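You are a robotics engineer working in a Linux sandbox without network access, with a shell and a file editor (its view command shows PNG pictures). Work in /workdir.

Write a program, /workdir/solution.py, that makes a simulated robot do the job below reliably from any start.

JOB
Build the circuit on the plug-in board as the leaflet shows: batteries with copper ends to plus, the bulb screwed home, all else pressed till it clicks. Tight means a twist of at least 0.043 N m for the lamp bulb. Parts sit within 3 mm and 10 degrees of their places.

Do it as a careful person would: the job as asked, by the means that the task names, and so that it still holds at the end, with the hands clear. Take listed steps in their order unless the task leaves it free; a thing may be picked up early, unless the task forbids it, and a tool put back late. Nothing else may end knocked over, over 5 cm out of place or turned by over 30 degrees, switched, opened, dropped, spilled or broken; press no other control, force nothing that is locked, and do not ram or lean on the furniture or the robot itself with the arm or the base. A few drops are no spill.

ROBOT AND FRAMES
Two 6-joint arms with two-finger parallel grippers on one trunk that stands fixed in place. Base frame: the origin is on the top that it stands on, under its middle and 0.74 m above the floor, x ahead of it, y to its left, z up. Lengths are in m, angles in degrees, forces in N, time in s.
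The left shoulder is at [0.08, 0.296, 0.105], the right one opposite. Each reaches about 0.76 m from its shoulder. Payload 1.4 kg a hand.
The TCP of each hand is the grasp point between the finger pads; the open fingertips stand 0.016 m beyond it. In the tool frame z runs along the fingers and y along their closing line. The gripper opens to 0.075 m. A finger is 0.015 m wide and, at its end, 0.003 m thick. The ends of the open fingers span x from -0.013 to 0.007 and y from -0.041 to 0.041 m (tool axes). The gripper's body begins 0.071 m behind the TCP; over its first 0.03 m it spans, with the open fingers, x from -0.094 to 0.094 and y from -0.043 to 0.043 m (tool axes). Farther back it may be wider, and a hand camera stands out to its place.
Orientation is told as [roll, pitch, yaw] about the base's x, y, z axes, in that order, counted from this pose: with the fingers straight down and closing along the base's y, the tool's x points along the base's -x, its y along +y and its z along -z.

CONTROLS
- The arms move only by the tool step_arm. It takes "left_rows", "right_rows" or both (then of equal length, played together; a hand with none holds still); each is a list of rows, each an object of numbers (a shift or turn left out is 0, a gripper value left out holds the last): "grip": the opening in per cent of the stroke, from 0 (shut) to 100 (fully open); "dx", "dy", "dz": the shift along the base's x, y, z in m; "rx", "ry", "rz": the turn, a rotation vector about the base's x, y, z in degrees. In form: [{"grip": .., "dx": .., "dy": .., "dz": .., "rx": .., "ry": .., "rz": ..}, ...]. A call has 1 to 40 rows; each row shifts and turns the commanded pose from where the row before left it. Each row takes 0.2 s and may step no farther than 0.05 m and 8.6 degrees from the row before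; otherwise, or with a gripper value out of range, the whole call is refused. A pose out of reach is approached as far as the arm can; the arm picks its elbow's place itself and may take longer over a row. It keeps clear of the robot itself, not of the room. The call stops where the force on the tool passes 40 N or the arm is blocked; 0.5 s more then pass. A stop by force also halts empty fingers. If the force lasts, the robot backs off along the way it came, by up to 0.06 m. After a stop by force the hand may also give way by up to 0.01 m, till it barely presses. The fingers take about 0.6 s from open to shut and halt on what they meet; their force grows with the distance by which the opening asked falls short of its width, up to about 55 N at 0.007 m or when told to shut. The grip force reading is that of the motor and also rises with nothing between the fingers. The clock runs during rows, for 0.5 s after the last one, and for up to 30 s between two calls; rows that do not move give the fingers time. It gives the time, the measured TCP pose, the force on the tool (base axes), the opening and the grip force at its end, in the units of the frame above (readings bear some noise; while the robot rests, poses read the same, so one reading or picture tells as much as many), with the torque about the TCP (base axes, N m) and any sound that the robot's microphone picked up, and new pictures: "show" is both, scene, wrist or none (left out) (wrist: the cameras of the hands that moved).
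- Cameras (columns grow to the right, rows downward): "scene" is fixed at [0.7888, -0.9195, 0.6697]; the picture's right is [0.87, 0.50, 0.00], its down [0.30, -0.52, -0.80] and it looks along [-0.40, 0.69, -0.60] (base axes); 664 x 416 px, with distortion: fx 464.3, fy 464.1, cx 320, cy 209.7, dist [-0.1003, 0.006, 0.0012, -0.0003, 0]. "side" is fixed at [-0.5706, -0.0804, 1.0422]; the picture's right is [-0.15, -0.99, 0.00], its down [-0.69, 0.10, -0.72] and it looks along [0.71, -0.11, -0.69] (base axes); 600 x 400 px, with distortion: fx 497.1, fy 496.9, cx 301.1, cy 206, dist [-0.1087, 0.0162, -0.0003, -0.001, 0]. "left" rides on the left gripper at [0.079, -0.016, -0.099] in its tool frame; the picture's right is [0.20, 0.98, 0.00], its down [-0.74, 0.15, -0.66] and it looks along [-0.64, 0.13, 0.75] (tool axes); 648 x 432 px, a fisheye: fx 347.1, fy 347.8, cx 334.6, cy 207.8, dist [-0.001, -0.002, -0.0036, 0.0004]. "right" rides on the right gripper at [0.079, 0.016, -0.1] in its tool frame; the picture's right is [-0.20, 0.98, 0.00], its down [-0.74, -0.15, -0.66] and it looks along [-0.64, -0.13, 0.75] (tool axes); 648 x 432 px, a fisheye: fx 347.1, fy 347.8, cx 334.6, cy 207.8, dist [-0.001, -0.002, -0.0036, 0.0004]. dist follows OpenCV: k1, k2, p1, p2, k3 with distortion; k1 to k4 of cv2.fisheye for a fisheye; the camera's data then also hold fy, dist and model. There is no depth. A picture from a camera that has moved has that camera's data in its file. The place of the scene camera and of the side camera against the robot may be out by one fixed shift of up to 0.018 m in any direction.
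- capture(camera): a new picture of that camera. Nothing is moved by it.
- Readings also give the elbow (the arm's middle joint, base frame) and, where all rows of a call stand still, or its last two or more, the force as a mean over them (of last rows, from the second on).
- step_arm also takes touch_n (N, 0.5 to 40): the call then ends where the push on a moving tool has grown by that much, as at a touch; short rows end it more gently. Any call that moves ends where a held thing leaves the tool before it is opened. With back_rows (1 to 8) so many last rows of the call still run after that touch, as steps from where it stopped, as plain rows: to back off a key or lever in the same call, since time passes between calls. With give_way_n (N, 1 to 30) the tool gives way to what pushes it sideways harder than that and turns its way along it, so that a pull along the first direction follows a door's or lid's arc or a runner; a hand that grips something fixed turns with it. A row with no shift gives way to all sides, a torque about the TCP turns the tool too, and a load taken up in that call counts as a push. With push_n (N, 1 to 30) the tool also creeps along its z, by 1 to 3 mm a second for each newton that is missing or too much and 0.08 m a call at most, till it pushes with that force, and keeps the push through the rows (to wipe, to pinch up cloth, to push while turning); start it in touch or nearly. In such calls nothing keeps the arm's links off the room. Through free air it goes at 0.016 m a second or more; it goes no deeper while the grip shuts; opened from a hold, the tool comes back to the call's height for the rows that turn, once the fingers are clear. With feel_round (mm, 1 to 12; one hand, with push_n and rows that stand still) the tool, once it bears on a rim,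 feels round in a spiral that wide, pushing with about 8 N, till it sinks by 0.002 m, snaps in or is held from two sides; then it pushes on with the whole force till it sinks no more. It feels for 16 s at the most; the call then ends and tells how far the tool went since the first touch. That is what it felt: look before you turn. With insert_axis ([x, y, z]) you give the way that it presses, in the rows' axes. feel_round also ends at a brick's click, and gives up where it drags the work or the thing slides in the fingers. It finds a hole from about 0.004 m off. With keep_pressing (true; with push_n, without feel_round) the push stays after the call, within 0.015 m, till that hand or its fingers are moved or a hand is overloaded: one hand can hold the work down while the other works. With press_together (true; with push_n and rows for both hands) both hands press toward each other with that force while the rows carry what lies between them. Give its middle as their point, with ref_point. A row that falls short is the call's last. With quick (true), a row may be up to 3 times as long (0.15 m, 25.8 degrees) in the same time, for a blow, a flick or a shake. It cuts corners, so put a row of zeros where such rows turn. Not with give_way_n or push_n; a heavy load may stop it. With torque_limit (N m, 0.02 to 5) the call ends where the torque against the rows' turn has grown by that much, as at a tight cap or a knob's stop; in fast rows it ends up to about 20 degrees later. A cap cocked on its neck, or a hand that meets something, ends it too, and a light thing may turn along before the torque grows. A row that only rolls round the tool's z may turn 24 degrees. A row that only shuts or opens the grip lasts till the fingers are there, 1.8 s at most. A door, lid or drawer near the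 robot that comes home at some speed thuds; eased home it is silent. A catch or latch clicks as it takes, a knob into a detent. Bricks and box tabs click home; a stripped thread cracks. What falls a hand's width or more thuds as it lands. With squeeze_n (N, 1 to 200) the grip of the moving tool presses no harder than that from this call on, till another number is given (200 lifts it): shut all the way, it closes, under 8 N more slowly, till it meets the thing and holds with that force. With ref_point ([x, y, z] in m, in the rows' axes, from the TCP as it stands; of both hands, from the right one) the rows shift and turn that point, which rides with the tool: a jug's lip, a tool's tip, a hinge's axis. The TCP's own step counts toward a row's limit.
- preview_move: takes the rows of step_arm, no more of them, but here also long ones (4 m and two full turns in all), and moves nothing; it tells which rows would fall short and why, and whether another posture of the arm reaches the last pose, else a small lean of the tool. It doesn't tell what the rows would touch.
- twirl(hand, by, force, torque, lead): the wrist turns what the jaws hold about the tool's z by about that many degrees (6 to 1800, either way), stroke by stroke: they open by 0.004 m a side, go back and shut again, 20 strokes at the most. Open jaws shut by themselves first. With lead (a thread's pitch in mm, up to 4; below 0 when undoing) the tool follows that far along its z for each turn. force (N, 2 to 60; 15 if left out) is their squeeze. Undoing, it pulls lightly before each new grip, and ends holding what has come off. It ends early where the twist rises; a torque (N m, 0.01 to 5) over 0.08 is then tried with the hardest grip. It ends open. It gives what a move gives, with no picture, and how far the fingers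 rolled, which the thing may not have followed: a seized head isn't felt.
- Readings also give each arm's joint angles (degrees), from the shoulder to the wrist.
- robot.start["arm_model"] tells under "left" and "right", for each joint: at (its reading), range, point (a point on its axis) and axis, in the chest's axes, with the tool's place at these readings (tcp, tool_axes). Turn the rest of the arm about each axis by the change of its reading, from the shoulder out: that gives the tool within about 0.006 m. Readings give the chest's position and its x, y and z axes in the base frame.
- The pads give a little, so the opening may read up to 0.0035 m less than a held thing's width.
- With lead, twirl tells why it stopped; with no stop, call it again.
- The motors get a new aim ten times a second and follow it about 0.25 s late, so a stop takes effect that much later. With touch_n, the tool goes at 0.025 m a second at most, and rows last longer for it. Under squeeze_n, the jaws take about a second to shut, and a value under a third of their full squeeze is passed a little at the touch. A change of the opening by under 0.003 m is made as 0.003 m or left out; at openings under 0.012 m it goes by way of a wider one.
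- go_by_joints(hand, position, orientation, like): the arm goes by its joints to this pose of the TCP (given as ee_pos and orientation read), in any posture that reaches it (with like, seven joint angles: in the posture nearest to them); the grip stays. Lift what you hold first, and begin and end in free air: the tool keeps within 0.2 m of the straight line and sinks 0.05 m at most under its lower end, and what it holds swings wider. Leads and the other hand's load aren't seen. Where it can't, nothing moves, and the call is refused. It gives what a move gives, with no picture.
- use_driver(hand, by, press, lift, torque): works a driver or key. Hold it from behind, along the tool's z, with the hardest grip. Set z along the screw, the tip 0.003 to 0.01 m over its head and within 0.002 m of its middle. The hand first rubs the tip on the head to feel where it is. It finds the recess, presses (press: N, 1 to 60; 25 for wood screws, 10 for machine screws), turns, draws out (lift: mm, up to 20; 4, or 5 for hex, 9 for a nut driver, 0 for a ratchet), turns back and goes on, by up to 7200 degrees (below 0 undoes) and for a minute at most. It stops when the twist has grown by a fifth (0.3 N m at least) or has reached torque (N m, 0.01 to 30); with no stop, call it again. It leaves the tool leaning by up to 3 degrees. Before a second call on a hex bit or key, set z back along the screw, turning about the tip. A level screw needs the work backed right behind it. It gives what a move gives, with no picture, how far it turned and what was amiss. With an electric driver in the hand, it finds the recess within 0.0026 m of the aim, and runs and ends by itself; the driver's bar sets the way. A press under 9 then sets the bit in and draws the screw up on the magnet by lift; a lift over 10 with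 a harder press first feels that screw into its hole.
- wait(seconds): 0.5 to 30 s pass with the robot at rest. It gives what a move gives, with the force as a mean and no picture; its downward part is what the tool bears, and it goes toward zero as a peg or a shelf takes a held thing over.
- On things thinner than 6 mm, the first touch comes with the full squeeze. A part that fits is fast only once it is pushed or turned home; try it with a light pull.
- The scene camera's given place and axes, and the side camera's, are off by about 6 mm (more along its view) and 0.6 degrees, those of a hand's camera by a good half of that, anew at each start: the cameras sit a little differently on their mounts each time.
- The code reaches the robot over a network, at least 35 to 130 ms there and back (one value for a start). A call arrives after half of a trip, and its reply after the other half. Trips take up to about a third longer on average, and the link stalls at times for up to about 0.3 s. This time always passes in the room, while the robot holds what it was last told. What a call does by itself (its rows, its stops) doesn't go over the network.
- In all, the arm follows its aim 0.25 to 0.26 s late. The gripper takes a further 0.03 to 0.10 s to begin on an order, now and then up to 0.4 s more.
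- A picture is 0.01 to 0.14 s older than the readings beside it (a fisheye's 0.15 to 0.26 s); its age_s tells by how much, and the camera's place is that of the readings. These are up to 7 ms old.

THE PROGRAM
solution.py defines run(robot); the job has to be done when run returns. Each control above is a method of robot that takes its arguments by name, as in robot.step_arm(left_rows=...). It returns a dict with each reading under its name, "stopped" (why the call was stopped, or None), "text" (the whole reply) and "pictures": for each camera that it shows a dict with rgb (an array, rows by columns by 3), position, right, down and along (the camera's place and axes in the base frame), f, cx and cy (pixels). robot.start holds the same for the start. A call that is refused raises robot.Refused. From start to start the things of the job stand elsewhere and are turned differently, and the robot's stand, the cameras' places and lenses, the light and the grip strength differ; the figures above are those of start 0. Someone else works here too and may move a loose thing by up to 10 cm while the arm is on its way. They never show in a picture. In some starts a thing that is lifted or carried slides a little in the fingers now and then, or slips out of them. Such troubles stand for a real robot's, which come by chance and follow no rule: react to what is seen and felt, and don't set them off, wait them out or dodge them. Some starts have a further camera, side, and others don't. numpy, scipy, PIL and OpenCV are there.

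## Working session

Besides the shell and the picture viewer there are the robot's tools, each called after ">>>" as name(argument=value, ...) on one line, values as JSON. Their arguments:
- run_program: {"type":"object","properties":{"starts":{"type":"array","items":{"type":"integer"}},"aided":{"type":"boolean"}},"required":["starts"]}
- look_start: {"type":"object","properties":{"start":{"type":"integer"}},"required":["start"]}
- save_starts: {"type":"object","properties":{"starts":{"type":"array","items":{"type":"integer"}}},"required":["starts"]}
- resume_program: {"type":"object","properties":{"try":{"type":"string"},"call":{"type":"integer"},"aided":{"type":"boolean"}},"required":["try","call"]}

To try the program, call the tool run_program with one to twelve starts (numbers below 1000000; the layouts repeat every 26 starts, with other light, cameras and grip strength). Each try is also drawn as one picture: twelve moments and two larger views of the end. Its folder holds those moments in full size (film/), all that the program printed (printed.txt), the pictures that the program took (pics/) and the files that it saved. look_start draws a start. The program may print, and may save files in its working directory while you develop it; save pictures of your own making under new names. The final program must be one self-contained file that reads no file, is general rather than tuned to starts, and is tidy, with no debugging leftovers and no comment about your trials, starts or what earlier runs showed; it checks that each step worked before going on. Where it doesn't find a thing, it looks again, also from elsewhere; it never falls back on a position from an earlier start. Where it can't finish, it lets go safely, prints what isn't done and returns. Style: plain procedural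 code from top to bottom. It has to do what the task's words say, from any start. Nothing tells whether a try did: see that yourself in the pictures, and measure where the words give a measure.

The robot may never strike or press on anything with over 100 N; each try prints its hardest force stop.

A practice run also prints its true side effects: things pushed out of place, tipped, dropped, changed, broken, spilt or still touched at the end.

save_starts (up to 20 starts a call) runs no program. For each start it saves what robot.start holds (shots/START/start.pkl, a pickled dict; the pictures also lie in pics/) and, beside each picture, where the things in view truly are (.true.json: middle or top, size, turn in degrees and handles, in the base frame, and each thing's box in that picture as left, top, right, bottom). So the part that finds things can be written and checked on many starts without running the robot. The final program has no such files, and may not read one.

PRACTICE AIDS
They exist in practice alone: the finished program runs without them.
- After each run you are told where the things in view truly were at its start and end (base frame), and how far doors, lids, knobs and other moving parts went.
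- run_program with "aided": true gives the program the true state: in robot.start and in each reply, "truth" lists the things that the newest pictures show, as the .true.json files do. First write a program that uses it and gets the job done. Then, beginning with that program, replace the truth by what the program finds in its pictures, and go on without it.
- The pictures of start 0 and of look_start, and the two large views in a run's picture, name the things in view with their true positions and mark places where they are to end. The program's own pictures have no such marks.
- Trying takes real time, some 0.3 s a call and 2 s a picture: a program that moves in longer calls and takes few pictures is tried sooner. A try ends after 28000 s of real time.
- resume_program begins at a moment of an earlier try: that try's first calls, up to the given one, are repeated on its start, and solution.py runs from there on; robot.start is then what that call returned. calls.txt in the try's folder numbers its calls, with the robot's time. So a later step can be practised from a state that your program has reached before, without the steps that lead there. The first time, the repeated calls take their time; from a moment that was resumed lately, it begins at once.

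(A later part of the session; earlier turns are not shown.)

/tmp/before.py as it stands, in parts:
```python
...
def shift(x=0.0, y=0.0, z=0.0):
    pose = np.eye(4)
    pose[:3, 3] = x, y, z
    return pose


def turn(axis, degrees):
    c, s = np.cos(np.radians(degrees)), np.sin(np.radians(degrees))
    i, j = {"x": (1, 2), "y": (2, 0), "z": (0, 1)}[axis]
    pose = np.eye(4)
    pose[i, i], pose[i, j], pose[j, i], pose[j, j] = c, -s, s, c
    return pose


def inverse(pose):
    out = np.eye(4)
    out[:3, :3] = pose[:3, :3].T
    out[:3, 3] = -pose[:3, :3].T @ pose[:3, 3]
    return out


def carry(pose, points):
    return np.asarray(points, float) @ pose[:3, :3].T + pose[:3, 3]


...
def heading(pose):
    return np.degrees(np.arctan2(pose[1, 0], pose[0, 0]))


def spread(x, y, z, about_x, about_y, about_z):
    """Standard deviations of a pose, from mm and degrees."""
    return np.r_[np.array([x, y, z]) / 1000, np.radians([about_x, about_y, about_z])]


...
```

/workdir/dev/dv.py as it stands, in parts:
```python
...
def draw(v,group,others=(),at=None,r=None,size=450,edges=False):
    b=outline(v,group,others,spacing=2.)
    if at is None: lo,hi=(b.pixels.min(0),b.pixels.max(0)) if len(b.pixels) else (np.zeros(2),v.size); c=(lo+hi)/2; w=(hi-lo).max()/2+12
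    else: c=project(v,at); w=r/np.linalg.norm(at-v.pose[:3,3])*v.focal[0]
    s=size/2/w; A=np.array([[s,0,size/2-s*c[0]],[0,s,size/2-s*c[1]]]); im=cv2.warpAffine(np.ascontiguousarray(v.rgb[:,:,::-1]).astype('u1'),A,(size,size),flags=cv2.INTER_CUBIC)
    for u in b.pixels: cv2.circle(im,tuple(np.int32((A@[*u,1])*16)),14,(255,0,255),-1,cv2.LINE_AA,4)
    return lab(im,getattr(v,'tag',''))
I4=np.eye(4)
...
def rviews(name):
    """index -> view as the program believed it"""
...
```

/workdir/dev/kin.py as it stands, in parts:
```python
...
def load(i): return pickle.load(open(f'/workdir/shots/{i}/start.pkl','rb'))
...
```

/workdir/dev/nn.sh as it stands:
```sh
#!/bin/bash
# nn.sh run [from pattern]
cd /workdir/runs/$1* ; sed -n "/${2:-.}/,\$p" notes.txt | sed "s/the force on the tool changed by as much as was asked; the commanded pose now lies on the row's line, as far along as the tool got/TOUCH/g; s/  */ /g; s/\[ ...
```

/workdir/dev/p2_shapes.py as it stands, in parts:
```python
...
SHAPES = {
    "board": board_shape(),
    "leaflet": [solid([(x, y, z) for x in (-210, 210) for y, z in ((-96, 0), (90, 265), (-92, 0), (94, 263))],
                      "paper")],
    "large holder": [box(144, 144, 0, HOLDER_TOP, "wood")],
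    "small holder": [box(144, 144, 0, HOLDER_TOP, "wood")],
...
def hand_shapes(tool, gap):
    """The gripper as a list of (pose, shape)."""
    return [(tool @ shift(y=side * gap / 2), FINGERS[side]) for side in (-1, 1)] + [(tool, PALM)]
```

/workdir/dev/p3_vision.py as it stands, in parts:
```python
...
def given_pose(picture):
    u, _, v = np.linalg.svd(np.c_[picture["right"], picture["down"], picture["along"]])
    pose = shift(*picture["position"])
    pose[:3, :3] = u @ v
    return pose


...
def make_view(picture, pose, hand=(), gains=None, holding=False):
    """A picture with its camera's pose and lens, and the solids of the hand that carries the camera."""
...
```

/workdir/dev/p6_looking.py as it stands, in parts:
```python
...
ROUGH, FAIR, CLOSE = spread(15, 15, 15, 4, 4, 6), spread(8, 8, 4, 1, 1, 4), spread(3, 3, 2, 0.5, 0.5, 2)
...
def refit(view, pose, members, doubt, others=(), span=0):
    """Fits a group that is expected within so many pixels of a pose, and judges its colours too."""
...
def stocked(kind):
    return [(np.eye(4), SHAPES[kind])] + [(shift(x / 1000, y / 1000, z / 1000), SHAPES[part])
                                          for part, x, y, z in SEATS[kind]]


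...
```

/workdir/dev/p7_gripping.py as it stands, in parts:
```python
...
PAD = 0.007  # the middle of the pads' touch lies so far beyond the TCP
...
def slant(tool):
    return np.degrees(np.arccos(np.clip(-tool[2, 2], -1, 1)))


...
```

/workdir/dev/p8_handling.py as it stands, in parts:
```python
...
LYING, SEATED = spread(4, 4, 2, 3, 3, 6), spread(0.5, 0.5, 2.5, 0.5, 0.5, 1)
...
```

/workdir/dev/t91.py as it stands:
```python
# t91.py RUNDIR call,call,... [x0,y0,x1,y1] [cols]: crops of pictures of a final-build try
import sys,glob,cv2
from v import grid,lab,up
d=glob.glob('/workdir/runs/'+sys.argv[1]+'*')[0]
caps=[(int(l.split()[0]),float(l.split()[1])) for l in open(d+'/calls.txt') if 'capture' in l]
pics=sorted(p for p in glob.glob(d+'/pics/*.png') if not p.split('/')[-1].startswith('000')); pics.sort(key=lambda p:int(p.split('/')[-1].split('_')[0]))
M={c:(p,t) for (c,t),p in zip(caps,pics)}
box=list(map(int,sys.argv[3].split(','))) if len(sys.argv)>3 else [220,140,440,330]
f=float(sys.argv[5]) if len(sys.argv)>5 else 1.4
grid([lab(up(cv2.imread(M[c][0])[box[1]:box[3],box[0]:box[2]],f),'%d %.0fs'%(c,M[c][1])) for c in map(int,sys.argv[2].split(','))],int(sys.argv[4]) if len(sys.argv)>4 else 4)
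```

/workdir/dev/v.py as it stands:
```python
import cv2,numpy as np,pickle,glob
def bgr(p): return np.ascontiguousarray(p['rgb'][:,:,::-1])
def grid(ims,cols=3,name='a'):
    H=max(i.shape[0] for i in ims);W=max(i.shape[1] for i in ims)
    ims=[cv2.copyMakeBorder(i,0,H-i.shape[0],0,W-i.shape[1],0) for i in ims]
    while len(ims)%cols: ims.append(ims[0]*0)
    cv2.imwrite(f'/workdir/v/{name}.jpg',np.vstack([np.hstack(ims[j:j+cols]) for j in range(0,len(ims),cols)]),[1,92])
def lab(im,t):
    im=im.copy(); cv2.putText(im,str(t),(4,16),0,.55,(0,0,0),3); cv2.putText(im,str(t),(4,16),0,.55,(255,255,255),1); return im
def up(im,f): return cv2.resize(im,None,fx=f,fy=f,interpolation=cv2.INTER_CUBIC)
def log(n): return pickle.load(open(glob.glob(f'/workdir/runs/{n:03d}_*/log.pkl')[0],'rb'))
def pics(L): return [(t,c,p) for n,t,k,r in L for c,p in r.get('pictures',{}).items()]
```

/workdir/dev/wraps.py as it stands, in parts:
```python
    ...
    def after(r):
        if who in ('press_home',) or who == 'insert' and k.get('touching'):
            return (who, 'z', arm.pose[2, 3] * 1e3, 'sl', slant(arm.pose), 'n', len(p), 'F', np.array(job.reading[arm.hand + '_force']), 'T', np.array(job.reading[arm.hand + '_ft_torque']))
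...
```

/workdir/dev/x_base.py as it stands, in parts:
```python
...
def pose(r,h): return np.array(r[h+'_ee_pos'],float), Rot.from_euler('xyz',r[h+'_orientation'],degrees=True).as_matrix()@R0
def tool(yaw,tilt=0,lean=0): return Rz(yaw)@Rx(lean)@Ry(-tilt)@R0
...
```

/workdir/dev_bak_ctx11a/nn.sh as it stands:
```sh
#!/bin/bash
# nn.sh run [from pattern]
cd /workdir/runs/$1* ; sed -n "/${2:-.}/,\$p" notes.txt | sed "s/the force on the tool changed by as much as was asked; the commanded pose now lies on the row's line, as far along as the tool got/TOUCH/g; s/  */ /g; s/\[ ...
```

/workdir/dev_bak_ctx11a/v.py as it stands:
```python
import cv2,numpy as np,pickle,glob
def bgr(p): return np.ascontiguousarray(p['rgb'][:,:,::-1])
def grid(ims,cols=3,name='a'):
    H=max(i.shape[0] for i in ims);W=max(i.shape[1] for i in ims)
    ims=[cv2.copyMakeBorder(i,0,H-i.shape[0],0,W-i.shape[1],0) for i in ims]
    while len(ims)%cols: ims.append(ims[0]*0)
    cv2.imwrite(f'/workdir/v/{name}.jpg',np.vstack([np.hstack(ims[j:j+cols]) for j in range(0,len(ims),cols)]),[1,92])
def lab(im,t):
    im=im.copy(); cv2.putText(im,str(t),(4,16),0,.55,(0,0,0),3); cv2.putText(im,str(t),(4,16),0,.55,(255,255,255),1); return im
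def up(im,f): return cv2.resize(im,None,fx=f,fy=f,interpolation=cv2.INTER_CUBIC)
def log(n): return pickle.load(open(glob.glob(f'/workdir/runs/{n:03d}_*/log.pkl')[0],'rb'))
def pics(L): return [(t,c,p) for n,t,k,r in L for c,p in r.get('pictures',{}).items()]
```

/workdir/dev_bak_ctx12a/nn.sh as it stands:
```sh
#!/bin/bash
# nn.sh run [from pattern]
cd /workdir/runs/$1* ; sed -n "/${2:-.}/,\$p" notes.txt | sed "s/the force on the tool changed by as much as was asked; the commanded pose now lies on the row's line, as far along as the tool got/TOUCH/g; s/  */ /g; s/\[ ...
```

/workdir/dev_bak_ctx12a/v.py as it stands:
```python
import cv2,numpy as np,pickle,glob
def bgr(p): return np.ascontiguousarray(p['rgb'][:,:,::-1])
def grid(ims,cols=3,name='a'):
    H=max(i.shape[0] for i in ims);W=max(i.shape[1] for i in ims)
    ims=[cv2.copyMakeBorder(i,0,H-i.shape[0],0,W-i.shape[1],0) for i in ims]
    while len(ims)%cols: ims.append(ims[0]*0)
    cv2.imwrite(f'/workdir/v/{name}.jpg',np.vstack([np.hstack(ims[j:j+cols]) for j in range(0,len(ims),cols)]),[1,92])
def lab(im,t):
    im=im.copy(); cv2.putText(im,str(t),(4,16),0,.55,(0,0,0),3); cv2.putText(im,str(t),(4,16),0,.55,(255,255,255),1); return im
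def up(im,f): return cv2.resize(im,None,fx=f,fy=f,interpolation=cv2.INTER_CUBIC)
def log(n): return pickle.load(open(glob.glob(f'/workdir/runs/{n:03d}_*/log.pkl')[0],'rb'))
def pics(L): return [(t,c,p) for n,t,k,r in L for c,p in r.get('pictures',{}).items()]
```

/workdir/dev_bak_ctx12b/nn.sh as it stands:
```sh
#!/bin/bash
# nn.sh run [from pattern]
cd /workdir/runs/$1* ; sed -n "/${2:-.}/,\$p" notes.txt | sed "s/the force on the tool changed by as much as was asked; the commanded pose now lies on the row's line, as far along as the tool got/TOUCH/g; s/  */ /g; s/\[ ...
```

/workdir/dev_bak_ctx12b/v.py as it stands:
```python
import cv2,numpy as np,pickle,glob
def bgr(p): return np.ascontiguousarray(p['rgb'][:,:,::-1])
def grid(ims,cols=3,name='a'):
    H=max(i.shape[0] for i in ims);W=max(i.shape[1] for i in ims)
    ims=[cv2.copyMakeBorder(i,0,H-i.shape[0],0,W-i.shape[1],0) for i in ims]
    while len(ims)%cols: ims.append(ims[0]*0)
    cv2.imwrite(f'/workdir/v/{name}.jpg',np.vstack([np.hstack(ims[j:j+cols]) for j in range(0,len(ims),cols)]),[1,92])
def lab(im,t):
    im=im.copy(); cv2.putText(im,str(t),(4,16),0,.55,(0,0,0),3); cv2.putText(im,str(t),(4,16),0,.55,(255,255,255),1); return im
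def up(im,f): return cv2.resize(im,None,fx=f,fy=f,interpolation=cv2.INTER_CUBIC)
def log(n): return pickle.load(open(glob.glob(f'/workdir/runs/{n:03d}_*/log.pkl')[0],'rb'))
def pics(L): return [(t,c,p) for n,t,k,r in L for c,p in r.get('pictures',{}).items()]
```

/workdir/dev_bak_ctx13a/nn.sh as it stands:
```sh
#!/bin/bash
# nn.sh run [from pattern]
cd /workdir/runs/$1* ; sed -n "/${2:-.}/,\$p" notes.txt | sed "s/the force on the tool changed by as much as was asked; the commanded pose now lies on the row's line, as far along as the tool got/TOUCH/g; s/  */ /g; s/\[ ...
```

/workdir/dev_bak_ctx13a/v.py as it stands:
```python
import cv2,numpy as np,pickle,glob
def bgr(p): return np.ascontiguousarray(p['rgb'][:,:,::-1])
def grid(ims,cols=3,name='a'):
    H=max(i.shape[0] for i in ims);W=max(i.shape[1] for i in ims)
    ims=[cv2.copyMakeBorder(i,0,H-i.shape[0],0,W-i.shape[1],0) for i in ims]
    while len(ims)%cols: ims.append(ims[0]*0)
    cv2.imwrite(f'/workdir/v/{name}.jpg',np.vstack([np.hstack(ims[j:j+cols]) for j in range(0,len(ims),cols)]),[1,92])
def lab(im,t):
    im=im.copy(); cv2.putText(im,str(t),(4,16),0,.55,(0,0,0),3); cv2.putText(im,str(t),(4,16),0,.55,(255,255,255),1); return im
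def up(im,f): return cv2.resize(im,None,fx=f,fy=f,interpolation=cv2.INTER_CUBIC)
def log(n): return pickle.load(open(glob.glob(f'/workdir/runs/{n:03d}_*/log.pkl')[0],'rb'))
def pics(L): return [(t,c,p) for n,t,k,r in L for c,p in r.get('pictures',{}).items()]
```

View /workdir/v/a.jpg

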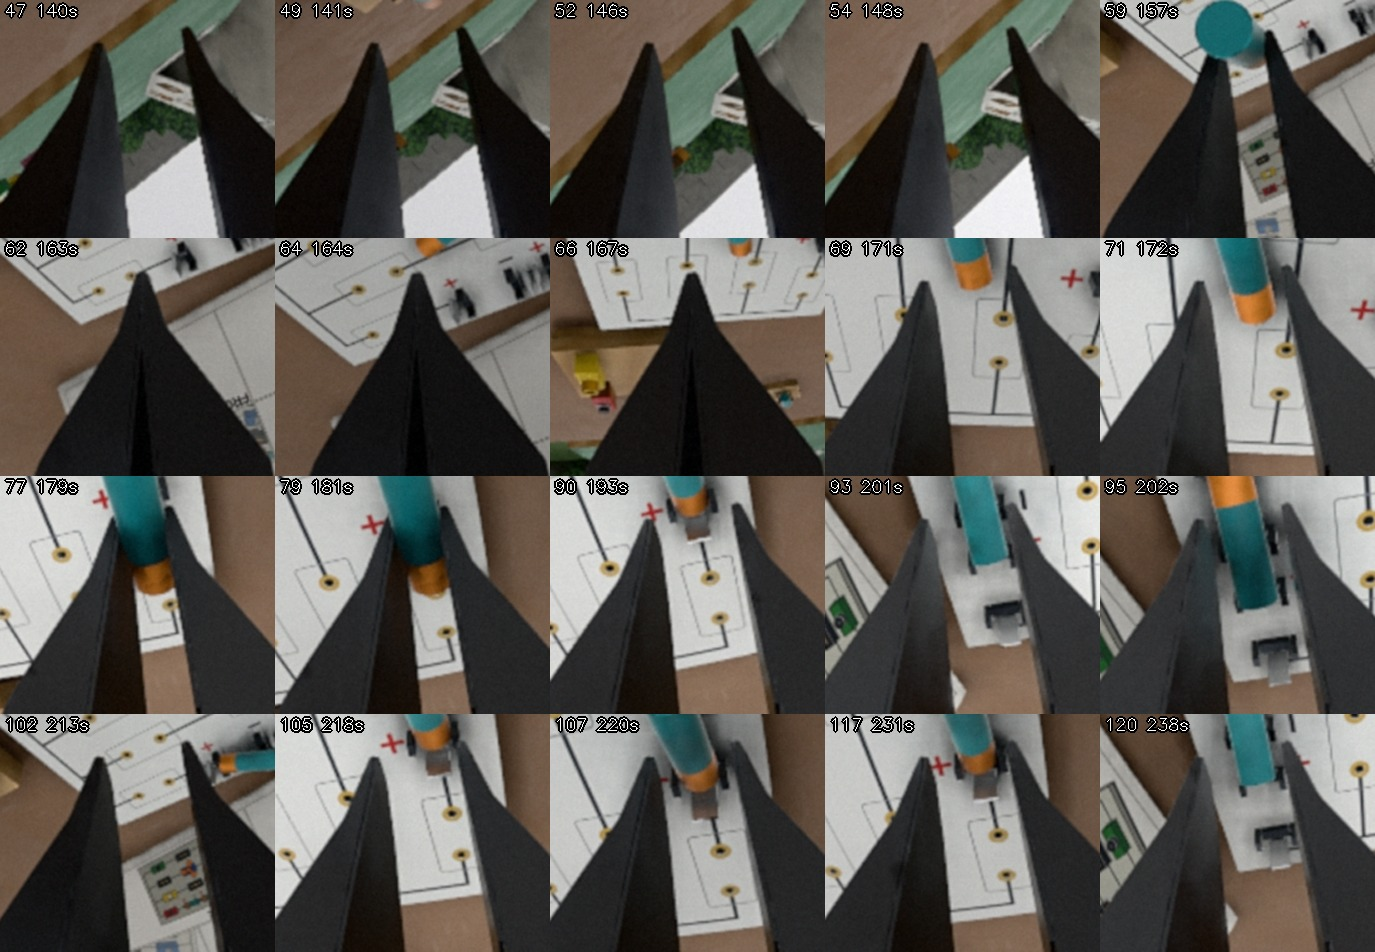

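```bash
cd /workdir/dev; awk '$2>280 && $2<345{printf "%s:%.0f%s ", $1,$2,substr($4,1,1)}' ../runs/042_start496/calls.txt; python t91.py 042_start496 79,90,102,107,122,132,137,147,152,162 250,20,490,260 5 1.15
```

```text
161:282s 162:282c 163:284s 164:290s 165:290c 166:292s 167:292c 168:294s 169:295s 170:296s 171:298s 172:303s 173:303c 174:308s 175:309c 176:314s 177:314s 178:316s 179:317s 180:318s 181:320s 182:320c 183:325s 184:331s 185:331c 186:333s 187:333c 188:334s 189:335s 190:336s 191:338s 192:339s 193:340s 194:342s 195:342c 196:343s 
```

View /workdir/v/a.jpg

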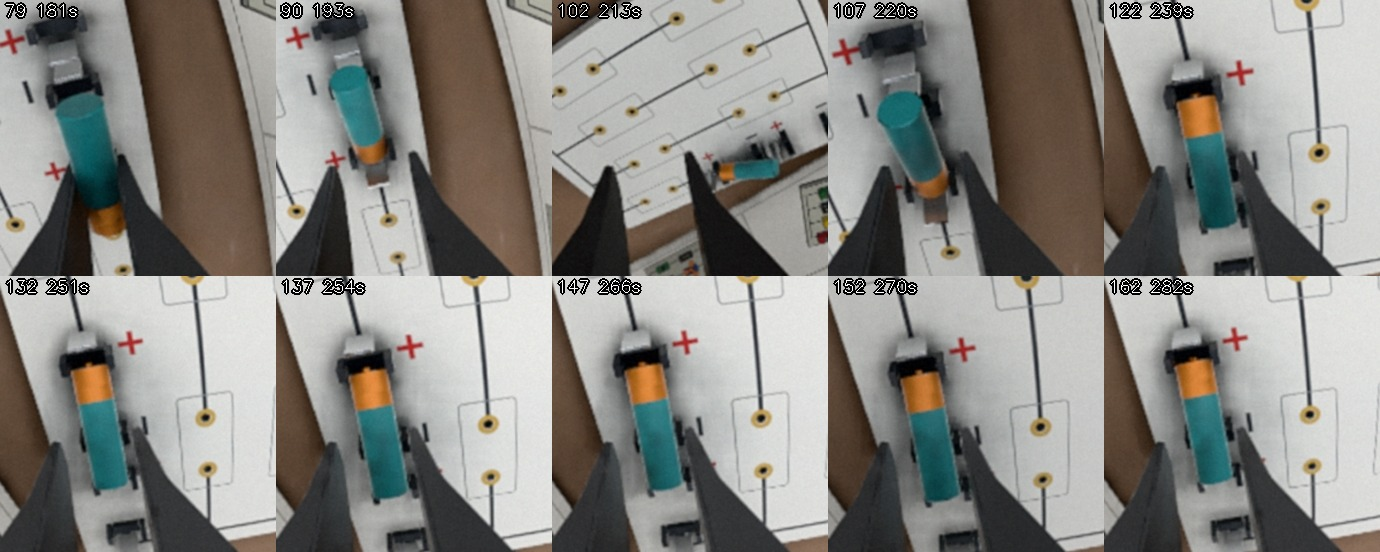

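```bash
cd /workdir/dev; sed -n 50,80p dv.py; cat > fv.py <<'E'
# views of a final-build try, posed by the board
from dv import *
import json
def fviews(run):
    d=glob.glob('/workdir/runs/'+run+'*')[0]
    caps=[int(l.split()[0]) for l in open(d+'/calls.txt') if 'capture' in l]
    pics=sorted((p for p in glob.glob(d+'/pics/*.png') if not p.split('/')[-1].startswith('000')),key=lambda p:int(p.split('/')[-1].split('_')[0]))
    def get(c,gains=None,gap=None,holding=False):
        p=dict(zip(caps,pics))[c]; j=json.load(open(p[:-3]+'json')); j['rgb']=cv2.imread(p)[:,:,::-1]
        v=make_view(j,given_pose(j),(),gains,holding); v.tag=c; v.given=v.pose.copy(); return v
    return get
M0=np.eye(4); M0[:3,3]=[.079,.016,-.1]; M0[:3,:3]=given_pose(dict(right=[-.2,.98,0],down=[-.74,-.15,-.66],along=[-.64,-.13,.75],position=[0,0,0]))[:3,:3]
def on_board(v,B,gap,M=M0):
    """re-pose the view so that the board is the origin"""
    v.hand=hand_shapes(v.pose@inverse(M),gap); m=stocked('board')
    f=max((refit(v,B@turn('z',a),m,ROUGH,span=70) for a in (-4,0,4)),key=merit); f=refit(v,f.pose,m,FAIR)
    v.pose=inverse(f.pose)@v.pose; v.tool=v.pose@inverse(M); v.hand=hand_shapes(v.tool,gap); return f
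E
cat > t92.py <<'E'
from fv import *
get=fviews('042_start496'); B=shift(.414,-.184)@turn('z',-50); g=get(6).gains
ims=[]
for c,gap,h in ((69,.024,0),(71,.024,0),(77,.0135,1),(79,.0135,1),(90,.024,0),(122,.024,0)):
    v=get(c,g,holding=bool(h)); f=on_board(v,B,gap); print(c,'board',f.share,f.count,'pad',carry(v.tool,(0,0,PAD))*1e3,'slant',slant(v.tool),'head',heading(v.tool))
    if h:
        T=v.tool@shift(z=PAD+.004)@turn('y',180)@turn('z',0); T=shift(*T[:3,3])@turn('z',heading(v.tool)+180)
        sh=SHAPES['battery']; oth=[(I4,SHAPES['board'])]
        for x in range(-12,13,3):
            r=refit(v,T@shift(x/1e3),[(I4,sh)],spread(2,1,.5,.1,2,1),oth); print('   ',x,(inverse(v.tool)@r.pose)[:3,3]*1e3,r.pose[:3,3]*1e3,round(r.share,2),r.count,round(r.colour,2))
E
python t92.py
```

```text
    for i,(n,st,kw,r,sn) in enumerate(L):
        if 'right_ee_pos' in r: last=r
        if sn is None: continue
        for c,p in (r.get('pictures') or {}).items():
            p=dict(p,rgb=cv2.imdecode(p['rgb'],1))
            if c in SIDE:
                q=joint_angles(c,read_tool(last,c)); T=true_tool(c,q,sn['errors'][c]); g=last[c+'_finger_gap']
                v=make_view(p,T@sn['mount'][c]@from_vector(sn['errors'][c][8:14]),hand_shapes(T,g),G.get(c)); v.tool=T; v.q=q; v.gap=g; G.setdefault(c,v.gains)
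            else: v=make_view(p,sn['cameras'][c])
            v.tag='%d %s'%(i+1,st.replace('look<','').replace('w<','')[:40]); v.before=sn['things']; v.after=L[i+1][4]['things']; v.cam=c; out[i+1]=v
    return out
def show(v,things=None,scale=1.):
    im=up(np.ascontiguousarray(v.rgb[:,:,::-1]).astype('u1'),scale); things=v.after if things is None else things
    if things:
        b=outline(v,[(T,SHAPES[k]) for k,T,_ in things],spacing=3/scale)
        for u in b.pixels: cv2.circle(im,tuple(np.int32(((u+.5)*scale-.5)*16)),10,(255,0,255),-1,cv2.LINE_AA,4)
    return lab(im,v.tag)
def crop(v,at,r=0.05,size=430,things=None,over=True):
    things=v.after if things is None else things
    return draw(v,[(T,SHAPES[k]) for k,T,_ in things] if over else [(shift(z=-5),SHAPES['link'])],at=at,r=r,size=size)
def where(v,kind,base='tool'): return [T for k,T,b in v.after if k==kind and b==base][0]
def tune2(make,P,cases,steps=(.8,.4,.2),reach=2.5):
    """cases: (view, pose, kind, others); make(**P)->dict kind->shape"""
    P=dict(P)
    def tot(P):
        S=make(**P); a=n=0
        for v,T,k,oth in cases:
            b=outline(v,[(T,S[k])],oth,spacing=1.5)
            if len(b.points)<5: continue
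            o,s=find_edges(v,b,reach); w=np.clip((s-.15)/.3,0,1); a+=(w*np.minimum(o*o,2.)+(1-w)*2).sum(); n+=len(o)
        return a/n
69 board 0.8638956805215974 1227 pad [-14.7714   6.9192  69.4722] slant 3.1840840349205477 head -167.00744197971048
71 board 0.8672839506172839 1296 pad [-12.9767   4.6701  47.6084] slant 4.045011661376895 head -166.54484502798346
77 board 0.7906458797327395 1347 pad [-9.0987 67.6424 81.1588] slant 5.037537429391147 head 179.5539220037148
    -12 [11.26   -0.1668 10.5837] [-20.2676  67.8659  77.3037] 0.41 87 0.41
    -9 [ 5.3666 -0.0035 10.4187] [-14.3793  67.9688  77.6237] 0.91 76 0.64
    -6 [ 5.3017 -0.0218 10.5006] [-14.3125  67.957   77.5422] 0.91 75 0.64
    -3 [ 5.2269 -0.0343 10.59  ] [-14.2355  67.9515  77.4538] 0.91 76 0.64
    0 [ 5.167  -0.0425 10.6996] [-14.1731  67.9521  77.3454] 0.89 74 0.64
    3 [-0.5543  0.0614 11.0414] [-8.4446 68.0399 77.1515] 0.41 71 0.58
    6 [-3.4454  0.1106 11.1338] [-5.5518 68.0742 77.1332] 0.44 64 0.5
    9 [-5.676   0.1196 11.1947] [-3.3204 68.0709 77.127 ] 0.32 62 0.41
    12 [-11.1731  -0.093   11.2648] [ 2.1755 67.8223 77.1717] 0.21 53 0.16
79 board 0.7839195979899497 1393 pad [-8.769  70.5279 63.2706] slant 5.128277450891552 head 179.1319412286925
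    -12 [11.0884  0.2323 10.8058] [-19.8056  71.2643  59.3797] 0.39 87 0.42
    -9 [ 4.1963  0.3105 10.6656] [-12.9154  71.2254  59.6015] 0.74 72 0.66
    -6 [ 3.9679  0.3348 10.84  ] [-12.6846  71.2615  59.4324] 0.73 74 0.66
    -3 [ 3.7916  0.1859 10.9619] [-12.5088  71.1213  59.2997] 0.76 76 0.66
    0 [ 3.5888  0.0672 11.104 ] [-12.3061  71.0127  59.1499] 0.72 76 0.66
    3 [ 1.1734  0.4479 11.2277] [-9.8842 71.3662 59.0868] 0.53 70 0.65
    6 [-3.3968  0.4979 11.1832] [-5.3146 71.3428 59.1854] 0.44 66 0.52
    9 [-4.0365  0.4643 11.2555] [-4.6746 71.306  59.1174] 0.39 66 0.49
    12 [-9.1431  0.3646 11.2056] [ 0.429 71.125 59.214] 0.27 56 0.23
90 board 0.8083875632682574 1383 pad [-11.2934  68.4602  77.5907] slant 5.767125719122743 head 179.72110651664386
122 board 0.832807570977918 1268 pad [-16.7488  70.6637  55.9733] slant 0.7556176889542551 head -0.26983199358471627
```

```bash
cd /workdir/dev; cat > t93.py <<'E'
from fv import *
get=fviews('042_start496'); B=shift(.414,-.184)@turn('z',-50); g=get(6).gains
ims=[];sh=SHAPES['battery']; oth=[(I4,SHAPES['board'])]
for c,gap in ((77,.0135),(79,.0135),(90,.024),(93,.024),(102,.024),(107,.024),(117,.024),(122,.024),(162,.024)):
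    v=get(c,g,holding=gap<.02); f=on_board(v,B,gap); R=[]
    z0={77:.077,79:.059}.get(c,.04)
    for x,z,p in product((-8,0,8),(-4,4),(-30,-15,0,15,30)):
        r=refit(v,shift(-.012+x/1e3,.069,z0+z/1e3)@turn('y',p),[(I4,sh)],spread(6,2,6,.1,10,3),oth); R.append(r)
    R.sort(key=lambda r:-r.share**2*r.count)
    for r in R[:2]: print(c,r.pose[:3,3]*1e3,'pitch %.1f yaw %.1f'%(-np.degrees(np.arcsin(r.pose[2,0])),heading(r.pose)),round(r.share,2),r.count,round(r.colour,2))
    ims.append(draw(v,[(R[0].pose,sh)],oth,at=R[0].pose[:3,3],r=.04,size=300))
grid(ims,5)
E
python t93.py
```

```text
77 [-16.6099  68.4659  81.7396] pitch 2.6 yaw 0.1 1.0 79 0.68
77 [-16.5641  68.486   81.6759] pitch 2.4 yaw 0.2 1.0 79 0.67
79 [-16.1924  71.6041  63.5401] pitch -1.7 yaw 0.8 0.89 82 0.69
79 [-16.576   71.584   64.1863] pitch 1.7 yaw 0.2 0.86 78 0.67
90 [-15.0311  68.173   31.5049] pitch 21.2 yaw 2.3 0.79 97 0.95
90 [-14.4447  68.1519  30.546 ] pitch 20.7 yaw 2.8 0.8 86 0.95
93 [-18.3876  68.7914  37.4351] pitch 19.3 yaw 0.8 0.85 103 0.99
93 [-18.6312  68.8568  37.0649] pitch 19.9 yaw 0.9 0.85 93 0.99
102 [-18.0516  69.3844  38.077 ] pitch 22.6 yaw -0.6 0.75 56 0.94
102 [-18.0552  69.5861  37.9109] pitch 24.3 yaw 0.7 0.73 56 0.94
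107 [-13.937   67.7446  31.1675] pitch 20.3 yaw 3.2 0.72 106 0.95
107 [-13.8541  67.6912  31.054 ] pitch 20.3 yaw 3.1 0.71 106 0.95
117 [-14.1645  67.7035  30.1386] pitch 20.1 yaw 1.7 0.8 93 0.95
117 [-14.0051  67.6847  29.8877] pitch 20.0 yaw 1.7 0.8 91 0.95
122 [-21.4417  69.1335  34.1715] pitch 26.9 yaw 0.3 0.69 121 0.99
122 [-21.508   69.137   34.0039] pitch 26.3 yaw 0.3 0.68 120 0.99
162 [-18.1997  68.5222  37.6042] pitch 19.6 yaw -0.2 0.68 117 0.99
162 [-18.1577  68.5197  37.6608] pitch 19.7 yaw -0.2 0.66 117 0.99
```

```bash
cd /workdir/dev; grep -h "! look\|! fixed" ../runs/04[01]_*/notes.txt ../runs/03*/notes.txt | cut -c1-120 | awk '{print $4,$5,$6,$7}' | sort | uniq -c | sort -rn | head -5; for d in ../runs/0{25,33,34,35,36,37,38,39,41}_*; do [ -f $d/notes.txt ] && grep -A7 -E " identify [a-z]+ True" $d/notes.txt | grep -E "identify|refit_part|take" | sed "s/  */ /g; s/\[ /[/g; s|^|${d##*/} |" | cut -c1-120; done | head -70; cat > t94.py <<'E'
from fv import *
get=fviews('042_start496'); B=shift(.414,-.184)@turn('z',-50); g=get(6).gains
sh=SHAPES['battery']; oth=[(I4,SHAPES['board'])]
for c,gap in ((64,0),(66,0),(69,.024),(71,.024)):
    v=get(c,g); f=on_board(v,B,gap); R=[]
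    for x,y in product((-20,-12,-4),(0,6,12)):
        R.append(refit(v,shift(x/1e3,y/1e3,.029)@turn('z',13),[(I4,sh)],spread(6,6,.01,.1,.1,10),oth))
    r=max(R,key=lambda r:r.share**2*r.count); print(c,'on ground',r.pose[:3,3]*1e3,heading(r.pose),r.share,r.count)
    for k in range(3):
        r=refit(v,r.pose,[(I4,sh)],LYING,oth); print('      free',r.pose[:3,3]*1e3,-np.degrees(np.arcsin(r.pose[2,0])),r.share,r.count)
E
python t94.py
```

```text
025_start118 18 t63 identify battery True [385.16 -504.35 6.71] tilt 2.57 None
025_start118 21 t68 refit_part battery [-2.1 -0.76 2.07 0.2 0.37 -0.21] 0.83 107 0.84
025_start118 23 t69 refit_part battery [-0.53 -0.29 0.53 -0.22 1.39 -1.38] 0.86 120 0.75
025_start118 25 t72 take battery gap 13.3 miss [-1.11 0. 1.54 0. 0.05 0. ]
025_start118 28 t79 refit_part battery F [-0.71 -0.34 0.18 -0. 0.02 0. ] 0.93 68 0.68
025_start118 53 t113 identify battery True [356.93 -250.43 30.79] tilt 1.2 None
025_start118 56 t118 refit_part battery [-2.86 4.55 0.58 -1.81 -0.05 -3.01] 0.7 80 0.91
025_start118 58 t119 refit_part battery [-0.08 -0.59 0.85 -1.48 0.18 -0.34] 0.69 101 0.85
025_start118 62 t126 take Trouble: the battery couldn't be gripped
025_start118 65 t133 refit_part battery [-1.74 -2.91 0.26 -0.5 0.16 -0.68] 0.45 96 0.76
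025_start118 131 t212 identify switch True [243.92 -593.18 27.42] tilt 0.27 large holder
025_start118 134 t217 refit_part switch [-0.79 -1.68 -0.51 -0.13 0.03 0.37] 0.86 178 0.9
025_start118 136 t219 refit_part switch [-0.78 -1.05 0.12 -0.18 0.01 0.35] 0.8 200 0.88
025_start118 174 t264 identify lamp True [243.31 -593.99 59.13] tilt 175.35 None
025_start118 177 t273 refit_part lamp [0. 0. 0. -0. -0. -0.] 0.0 174 0.05
025_start118 177 t273 take Trouble: the lamp isn't where it was
025_start118 181 t279 identify lamp True [255.1 -538.07 59.97] tilt 178.85 None
025_start118 184 t288 refit_part lamp [1.67 0.1 1.28 -0.88 0.01 -0.54] 0.59 172 1.0
025_start118 186 t290 refit_part lamp [0.26 -0.46 1.83 -0.85 -1.95 0.29] 0.47 198 1.0
025_start118 188 t293 take lamp gap 49.1 miss [1.09 0. 0.07 0. 0.28 -0. ]
025_start118 198 t314 identify lamp True [277.06 89.36 12.39] tilt 88.25 None
025_start118 201 t321 refit_part lamp [-2.15 0.94 1.22 -1.08 -0.62 1.15] 0.58 181 1.0
025_start118 203 t322 refit_part lamp [-0.49 -0.23 -0.01 -0.28 -0.76 -0.19] 0.52 196 1.0
025_start118 205 t325 take lamp gap 49.1 miss [0.76 -0. 0.39 0. 0.28 0. ]
025_start118 208 t332 refit_part lamp F [0.97 0.08 -0.08 -0. 0. 0. ] 0.81 202 0.97
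025_start118 259 t390 identify link True [269.3 -273.13 34.1 ] tilt 89.46 None
025_start118 262 t398 refit_part link [-0.07 -0.35 0.31 -0.14 -0.92 -0.38] 0.8 200 0.96
025_start118 264 t399 refit_part link [0.15 -0.74 -1.41 -0.15 -1.18 -0.69] 0.64 215 0.96
025_start118 266 t402 take link gap 49.1 miss [-0.59 -0. 0.36 0. 0.03 0. ]
025_start118 276 t418 identify link True [285.47 70.19 11.78] tilt 93.52 None
033_start362 80 t170 identify battery True [267.31 -412.05 7.84] tilt 2.14 None
033_start362 83 t173 refit_part battery [-0.5 1.32 -0.94 -0.13 1.07 -0.63] 0.8 109 0.98
033_start362 85 t174 refit_part battery [-0.66 -1.14 1.4 -1.03 0.4 0.58] 0.84 119 0.99
033_start362 87 t177 take battery gap 12.9 miss [0.36 0. -0.64 0. -0.04 0. ]
033_start362 90 t182 refit_part battery F [-0.08 0.47 -0.14 -0. -0.01 0.01] 0.97 71 0.74
033_start362 92 t184 refit_part battery F [-0.17 0.43 0.01 -0. -0.01 0.01] 0.82 71 0.75
033_start362 127 t234 identify battery True [254.87 -406.23 9.49] tilt 6.77 None
033_start362 130 t238 refit_part battery [0.54 0.99 0.94 1.25 1.85 -1.52] 0.92 108 0.96
033_start362 132 t240 refit_part battery [-0.79 -0.36 1.78 1.72 2.7 -0.37] 0.8 123 0.96
033_start362 134 t242 take battery gap 12.9 miss [0.81 0. 0.48 0. 0.02 0. ]
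033_start362 137 t247 refit_part battery F [0.59 0.99 0.35 -0. -0.01 0.02] 0.8 71 0.56
033_start362 139 t249 refit_part battery F [0.38 0.92 0.43 -0. 0. -0. ] 0.49 70 0.54
033_start368 101 t182 identify battery True [255.8 -398.35 6.78] tilt 1.09 None
033_start368 104 t185 refit_part battery [-3.21 3.34 -0.22 -0.4 0.1 -0.03] 0.85 99 0.98
033_start368 106 t186 refit_part battery [-0. 0.26 -0.19 0.08 -0.67 -0.53] 0.81 100 0.98
033_start368 108 t189 take battery gap 13.2 miss [-1.18 0. -0.08 0. 0.04 0. ]
033_start368 111 t194 refit_part battery F [0.4 0.29 0.06 -0. 0.01 -0.01] 0.87 67 0.58
033_start368 113 t195 refit_part battery F [0.38 0.26 0.12 -0. -0. -0. ] 0.87 68 0.65
034_start432 280 t377 identify bulb True [453.16 500.19 4.14] tilt 79.12 None
034_start432 283 t384 refit_part bulb [-3.32 -2.12 -0.96 -0.59 -0.84 -1.23] 0.9 80 1.0
034_start432 285 t385 refit_part bulb [1.27 -1.49 -0.64 0.97 0.18 0.29] 0.91 87 0.98
034_start432 288 t390 take bulb gap 18.2 miss [0.95 -0. -5.08 -0. 0.64 -0. ]
034_start432 291 t398 refit_part bulb F [0.61 2.44 0.1 -0. 0.01 0. ] 0.18 71 0.08
034_start432 302 t420 identify bulb True [443.33 502.4 2.78] tilt 74.78 None
034_start432 305 t426 refit_part bulb [-2.89 -2.19 -1.47 -0.64 -0.8 -2.65] 0.96 79 1.0
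034_start432 307 t428 refit_part bulb [-0.29 -0.57 -0.34 -0.33 -0.65 -0.46] 0.85 88 0.98
034_start432 310 t432 take bulb gap 18.5 miss [0.05 0. -5.31 -0. 0.55 0. ]
034_start432 313 t439 refit_part bulb F [-0.06 1.39 -0.12 -0. 0. 0. ] 0.04 72 0.1
034_start436 134 t199 identify battery True [280.56 -412.38 8.06] tilt 10.27 None
034_start436 137 t202 refit_part battery [0.82 2.19 0.24 -0.02 1.8 0.82] 0.86 100 0.97
034_start436 139 t204 refit_part battery [-0.62 0.54 0.71 -0.05 1.09 -0.23] 0.9 113 0.99
034_start436 141 t206 take battery gap 13.1 miss [-0.64 0. 0.51 0. 0.12 0. ]
034_start436 144 t211 refit_part battery F [0.67 0.7 0.63 -0. -0. 0.01] 0.89 71 0.49
034_start436 146 t212 refit_part battery F [0.39 0.54 0.36 -0. -0.01 0.01] 0.59 69 0.57
036_start436 56 t144 identify battery True [275.95 -412.22 7.61] tilt 1.46 None
036_start436 59 t147 refit_part battery [0.5 2.28 -0.26 -0.07 0.24 -0.16] 0.78 101 0.97
036_start436 61 t149 refit_part battery [-0.51 -0.14 0.64 -0.17 0.34 -0.07] 0.82 115 0.99
036_start436 63 t151 take battery gap 13.1 miss [-0.51 0. 0.28 0. 0.3 0. ]
036_start436 66 t156 refit_part battery F [-0.1 0.39 0.21 -0. 0. 0.01] 0.9 68 0.54
036_start436 68 t157 refit_part battery F [-0.03 0.34 0.28 -0. -0.01 0.01] 0.78 68 0.61
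64 on ground [-18.2589   3.3142  29.    ] 14.560234067346602 0.8783783783783784 74
      free [-17.7964   4.1787  27.7964] -0.5217608821892691 0.918918918918919 74
      free [-17.4831   4.8873  26.8178] -0.8140676123414884 0.9436619718309859 71
      free [-17.2055   5.5019  25.9966] -1.2314903141523874 0.9285714285714286 70
66 on ground [-17.86     3.2951  29.    ] 13.716094679165359 0.8918918918918919 74
      free [-17.0308   3.4559  28.3663] 0.6168898920793385 0.8767123287671232 73
      free [-16.5104   3.5613  27.925 ] 0.37523913727497293 0.8857142857142857 70
      free [-16.0187   3.6707  27.523 ] 0.16023266703698735 0.8985507246376812 69
69 on ground [-17.9493   2.8616  29.    ] 14.579860178254798 0.5675675675675675 111
      free [-16.8519   3.1544  27.1926] -0.8580610784437812 0.7596153846153846 104
      free [-15.7403   3.1411  25.5381] -1.8186773572232904 0.8865979381443299 97
      free [-14.5625   3.123   23.8012] -2.828932280301525 0.9468085106382979 94
71 on ground [-18.0421   3.593   28.9999] 13.655690820873417 0.6031746031746031 126
      free [-14.8069   3.1041  24.8717] -2.5543705540278467 0.9351851851851852 108
      free [-12.4949   3.1393  22.0149] -3.983315086859725 0.9714285714285714 105
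      free [-11.505    3.1427  20.7778] -4.722016552266008 0.9518072289156626 83
```

```bash
cd /workdir/dev; cat > t95.py <<'E'
from fv import *
import sys
sh=SHAPES['battery']
def best(v,T,oth):
    R=[refit(v,T@turn('y',p),[(I4,sh)],spread(5,1,5,.1,8,2),oth) for p in (0,-20,20)]
    r=max(R,key=lambda r:r.share**2*r.count); return -np.degrees(np.arcsin(r.pose[2,0])),r,R[0]
get=fviews('042_start496'); B=shift(.414,-.184)@turn('z',-50); g=get(6).gains
for z in (0,.004):
  o=[]
  for c in (90,105,117,120,132,135,147,150,162):
    v=get(c,g); on_board(v,B,.024); p,r,r0=best(v,shift(-.012,.069,.0334+z),[(I4,SHAPES['board'])]); o.append('%d:%.0f(%.2f)'%(c,p,r.share))
  print('496',*o)
for d in sorted(glob.glob('/workdir/runs/03[3489]_*')+glob.glob('/workdir/runs/041_*')):
    n=d.split('/')[-1]
    try: V=rviews(n)
    except Exception as e: continue
    o=[]
    for i,v in V.items():
        if 'watch' not in v.tag or not hasattr(v,'tool'): continue
        c=[(np.linalg.norm(T[:3,3]-v.tool[:3,3]),j) for j,(k,T,b) in enumerate(v.after) if b=='board']
        if not c or min(c)[0]>.06: continue
        j=min(c)[1]
        if v.after[j][0]!='battery' or i>260: continue
        T=v.after[j][1]; T=shift(*T[:3,3])@turn('z',heading(T)); p,r,r0=best(v,T,[(t,SHAPES[k]) for m,(k,t,b) in enumerate(v.after) if m!=j])
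        o.append('%d:%.0f(%.2f)'%(i,p,r.share))
    print(n,*o); del V
E
timeout 560 python t95.py
```

```text
496 90:20(0.77) 105:20(0.71) 117:19(0.79) 120:-2(0.62) 132:-0(0.63) 135:-5(0.58) 147:-1(0.61) 150:-3(0.59) 162:-0(0.64)
496 90:22(0.70) 105:21(0.69) 117:22(0.73) 120:12(0.70) 132:14(0.68) 135:14(0.69) 147:15(0.68) 150:18(0.67) 162:14(0.70)
033_start357 70:-5(0.79) 90:-10(0.77)
033_start362 100:-4(0.74) 148:-7(0.84)
033_start368 51:-4(0.52) 54:-7(0.74) 56:-4(0.80) 63:11(0.83) 121:-8(0.81)
033_start386 59:-7(0.81) 79:-10(0.83)
034_start418 84:-2(0.66) 86:-9(0.66) 93:3(0.58) 113:-2(0.14) 116:-3(0.64) 118:-1(0.66) 126:-3(0.60)
034_start419 51:-1(0.70) 54:-5(0.73) 56:-5(0.73) 63:-7(0.83) 83:-4(0.71) 86:-3(0.71) 88:-3(0.73) 95:-3(0.73)
034_start421 70:2(0.74) 72:2(0.72) 80:4(0.64) 158:-6(0.22) 161:-8(0.79) 163:-10(0.74) 170:-11(0.88)
034_start432 59:-9(0.64) 79:-15(0.72)
034_start434 55:3(0.61)
034_start436 52:17(0.42) 55:24(0.70) 57:24(0.61) 67:22(0.74) 70:23(0.64) 72:22(0.70) 82:20(0.70) 85:21(0.71) 87:21(0.75) 97:18(0.71) 100:21(0.69) 102:21(0.68) 112:17(0.70) 154:-4(0.91)
038_start443 92:-2(0.78) 94:-3(0.75) 101:-8(0.81) 141:-10(0.79)
038_start448
038_start451 78:-4(0.75)
038_start453 74:-1(0.65) 77:4(0.74) 79:-0(0.68) 86:-14(0.70) 106:-2(0.41) 109:15(0.74) 111:-7(0.70) 118:-9(0.77)
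038_start455 52:10(0.67) 72:5(0.77)
038_start459 77:0(0.27) 80:-7(0.75) 82:-6(0.82) 89:-3(0.64) 138:9(0.72) 141:8(0.74) 143:12(0.72) 153:5(0.72) 156:2(0.71) 158:2(0.71) 168:7(0.75) 171:8(0.77) 173:6(0.71) 183:3(0.77) 186:3(0.78) 188:4(0.76) 198:6(0.75) 201:3(0.72) 203:5(0.72) 213:6(0.70) 216:3(0.71) 218:2(0.67) 228:10(0.79)
039_start459 3:2(0.70) 5:8(0.72) 13:-6(0.88)
041_start468 61:-5(0.69) 64:-6(0.70) 66:-7(0.81) 73:-4(0.62) 114:-1(0.43) 117:3(0.76) 119:3(0.71) 126:-5(0.58)
041_start474 78:-7(0.39) 81:-7(0.69) 83:-13(0.64) 92:-9(0.69) 141:-9(0.21) 144:-10(0.75) 146:-7(0.75) 153:-9(0.80)
041_start475 69:-2(0.35) 72:-7(0.77) 74:-3(0.72) 81:-8(0.79) 122:-8(0.79)
041_start477 73:-1(0.29) 76:-1(0.72) 78:0(0.76) 85:3(0.57) 105:-3(0.44) 108:-6(0.74) 110:-6(0.75) 117:6(0.80)
041_start484 52:-15(0.55) 72:4(0.63)
041_start485 96:-2(0.75) 168:-3(0.76)
041_start486 66:5(0.65) 105:3(0.64)
041_start488 54:-1(0.60) 57:-2(0.76) 59:-3(0.74) 66:4(0.73) 86:-2(0.52) 89:-5(0.79) 91:-3(0.75) 98:-9(0.82)
```

```bash
cd /workdir/runs; ls -d 040*; awk '/^def (holds_fast|pull|is_fast|tug|stays)/{p=1} p{print} p&&/^$/{n++; if(n>1) exit}' $(ls -d 040*|head -1)/solution.py; diff <(grep "^def " $(ls -d 040*|head -1)/solution.py) <(grep "^def " ../solution.py) | head; for d in 040*; do ../dev/nn.sh $d . 140 | tail -25; done
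```

```text
040_start459
89c89
< def credible(found):
---
> def credible(found, colour=0.45):
123a124
> def back_off(arm, way, shares):
132d132
< def comes_out(job, arm):
159,167d158
< def run(robot):
0 t298 checkpoint step1
3 t300 follow board [0.53 0.55 -0.14 0.08 -0.08 0.07] 0.7 1329 0.8 z -0.03
3 t300 refit_part battery [-0.35 -0.16 -2.93 0.05 0.08 0.69] 0.47 97 0.97
5 t302 follow board [-0.33 0.19 -0.25 -0.1 -0.02 0.01] 0.68 1366 0.79 z -0.29
5 t302 refit_part battery [-0.38 -0.53 0.11 0.04 0.06 0.18] 0.46 109 0.97
7 t304 take battery gap 13.3 miss [-1.67 0. 1.1 0. 0.07 0. ]
10 t307 comes_out False [-0.17 1.07 5.86 -0.17 0.09 0. ] F [3.9 3. -0.3]
13 t310 follow board [-0.11 -0.41 0.28 0.13 0.1 -0.12] 0.73 1409 0.77 z -0.01
13 t310 refit_part battery [0.37 -0.18 2.98 0.02 0.05 0.11] 0.76 102 0.97
13 t310 advance True
13 t310 install battery DONE
13 t310 checkpoint step2
16 t312 follow board [0.8 -0.11 0.15 -0.31 -0.33 0.15] 0.71 1428 0.77 z 0.14
16 t312 refit_part battery [0.02 0.19 -1.97 -0.04 -0.05 -0.35] 0.59 96 0.98
18 t314 follow board [0.15 -0.25 -0.53 0.2 0.22 -0.2 ] 0.74 1510 0.76 z -0.39
18 t314 refit_part battery [0.07 0.08 -0.15 -0.04 -0.04 -0.36] 0.55 109 0.99
20 t317 take battery gap 13.3 miss [-1.6 0. 1.63 0. 0.05 0. ]
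23 t320 comes_out False [-0.8 -0.2 0.96 -0. 0.22 0.11] F [1.6 0.9 -4.1]
26 t323 follow board [-0.32 0.03 0.25 -0.04 -0.01 -0.02] 0.74 1398 0.75 z -0.14
26 t323 refit_part battery [0.04 0.25 -1.85 -0.02 -0.05 -0.18] 0.59 99 0.98
26 t323 advance True
26 t323 install battery DONE
```

```bash
cd /workdir/runs; grep -n -A16 "^def comes_out" 040_start459/solution.py | head -30; grep -n -B6 -A8 "comes_out(job, arm)" 040_start459/solution.py | sed -n 24,50p; cd ../dev; cat resume.py resume.txt build2.sh drop.py drop.txt
```

```text
1505:def comes_out(job, arm):
1506-    """Pulls lightly at the held part; tells whether it leaves the board, and else lowers it again."""
1507-    start = arm.pose
1508-    slide(job, arm, shift(z=0.014) @ start)
1509-    board = refit(look(job, arm), job.board.pose, group(job, job.board), ROUGH).pose
1510-    if (inverse(board) @ arm.pose - inverse(job.board.pose) @ start)[2, 3] > 0.006:
1511-        return True
1512-    slide(job, arm, start, pace=0.004)
1513-    return False
1514-
1515-
1516-def stroke(job, arm, bulb, tool, sink=0.0):
1517-    """Postures that turn the tool clockwise round the seated bulb as far as it can go."""
1518-    walls, postures = obstacles(job, arm, [bulb]), []
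1519-    axis = job.board.pose @ shift(*carry(inverse(job.board.pose) @ place(bulb), (0, 0, 0.025)))
1520-    for angle in range(0, 240, NOTCH):
1521-        q = posture(arm, axis @ turn("z", -angle) @ shift(z=-sink * (1 + angle / 800)) @ inverse(axis) @ tool, 0.0)
1853-        if not part.home:
1854-            lift(job, arm)
1855-            return set_down(job, arm, part)
1856-    elif slant(arm.pose) < 14 or regripped:
1857-        part.home = press_home(job, arm, part, seat)
1858-        part.presses += 1
1859-    else:
1860-        slide(job, arm, arm.pose)


def run(robot):
    """dev: goes on from a checkpoint named in resume.txt; second word = last step"""
    path, *rest = open('/workdir/dev/resume.txt').read().split()
    if path == '-':
        job = new_job(robot); arm = survey(job); job.board.sure = True; first = 0
    else:
        job = restore(robot, path); arm = max(job.arms.values(), key=lambda a: len(a.sightings)); first = getattr(job, 'step', 0)
        job.lost = getattr(job, 'lost', []); job.board.sure = True
        for a in job.arms.values(): a.gains = getattr(a, 'gains', np.ones(3))
        for t in job.things:
            for k, v in dict(sure=False, home=False, seated=False, presses=0, origin=(t.pose, t.base), failed=[], due=None).items():
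                if not hasattr(t, k): setattr(t, k, v)
    job.step = first - 1
    for kind, x, y, z in STEPS[first:int(rest[0]) + 1]:
        install(job, arm, kind, shift(x / 1000, y / 1000, (BOARD_TOP + z) / 1000))
    job.step += 1; checkpoint(job, 'end')
    travel(job, arm, raised_posture(arm))
034_start432/cp_step9.pkl 10
#!/bin/bash
cd /workdir/dev; cat p[0-9]*_*.py resume.py drop.py tail.py > ../solution.py; python -m py_compile ../solution.py


DROP = eval(open('/workdir/dev/drop.txt').read())
_travel = travel
def travel(job, arm, goal):
    if held(job, arm) and DROP.get(job.step) and goal is not None:
        modes = DROP[job.step]; mode = modes.pop(0); path = route(job, arm, goal)
        if mode == 'mid': move(job, arm, (arm.q + path[0]) / 2 if len(path) == 1 else path[0], pace=0.04)
        if mode == 'hover': move(job, arm, *path, pace=0.04)
        note('DROP', mode, arm.pose[:3, 3] * 1e3)
        job.robot.step_arm(**{arm.hand + '_rows': [{'grip': 60}, {}]})
        play(job, arm, [{'dz': 0.01}, {'grip': 0}])
    _travel(job, arm, goal)
{0:['mid'],1:['hover'],2:['lift'],3:['mid'],4:['hover']}
```

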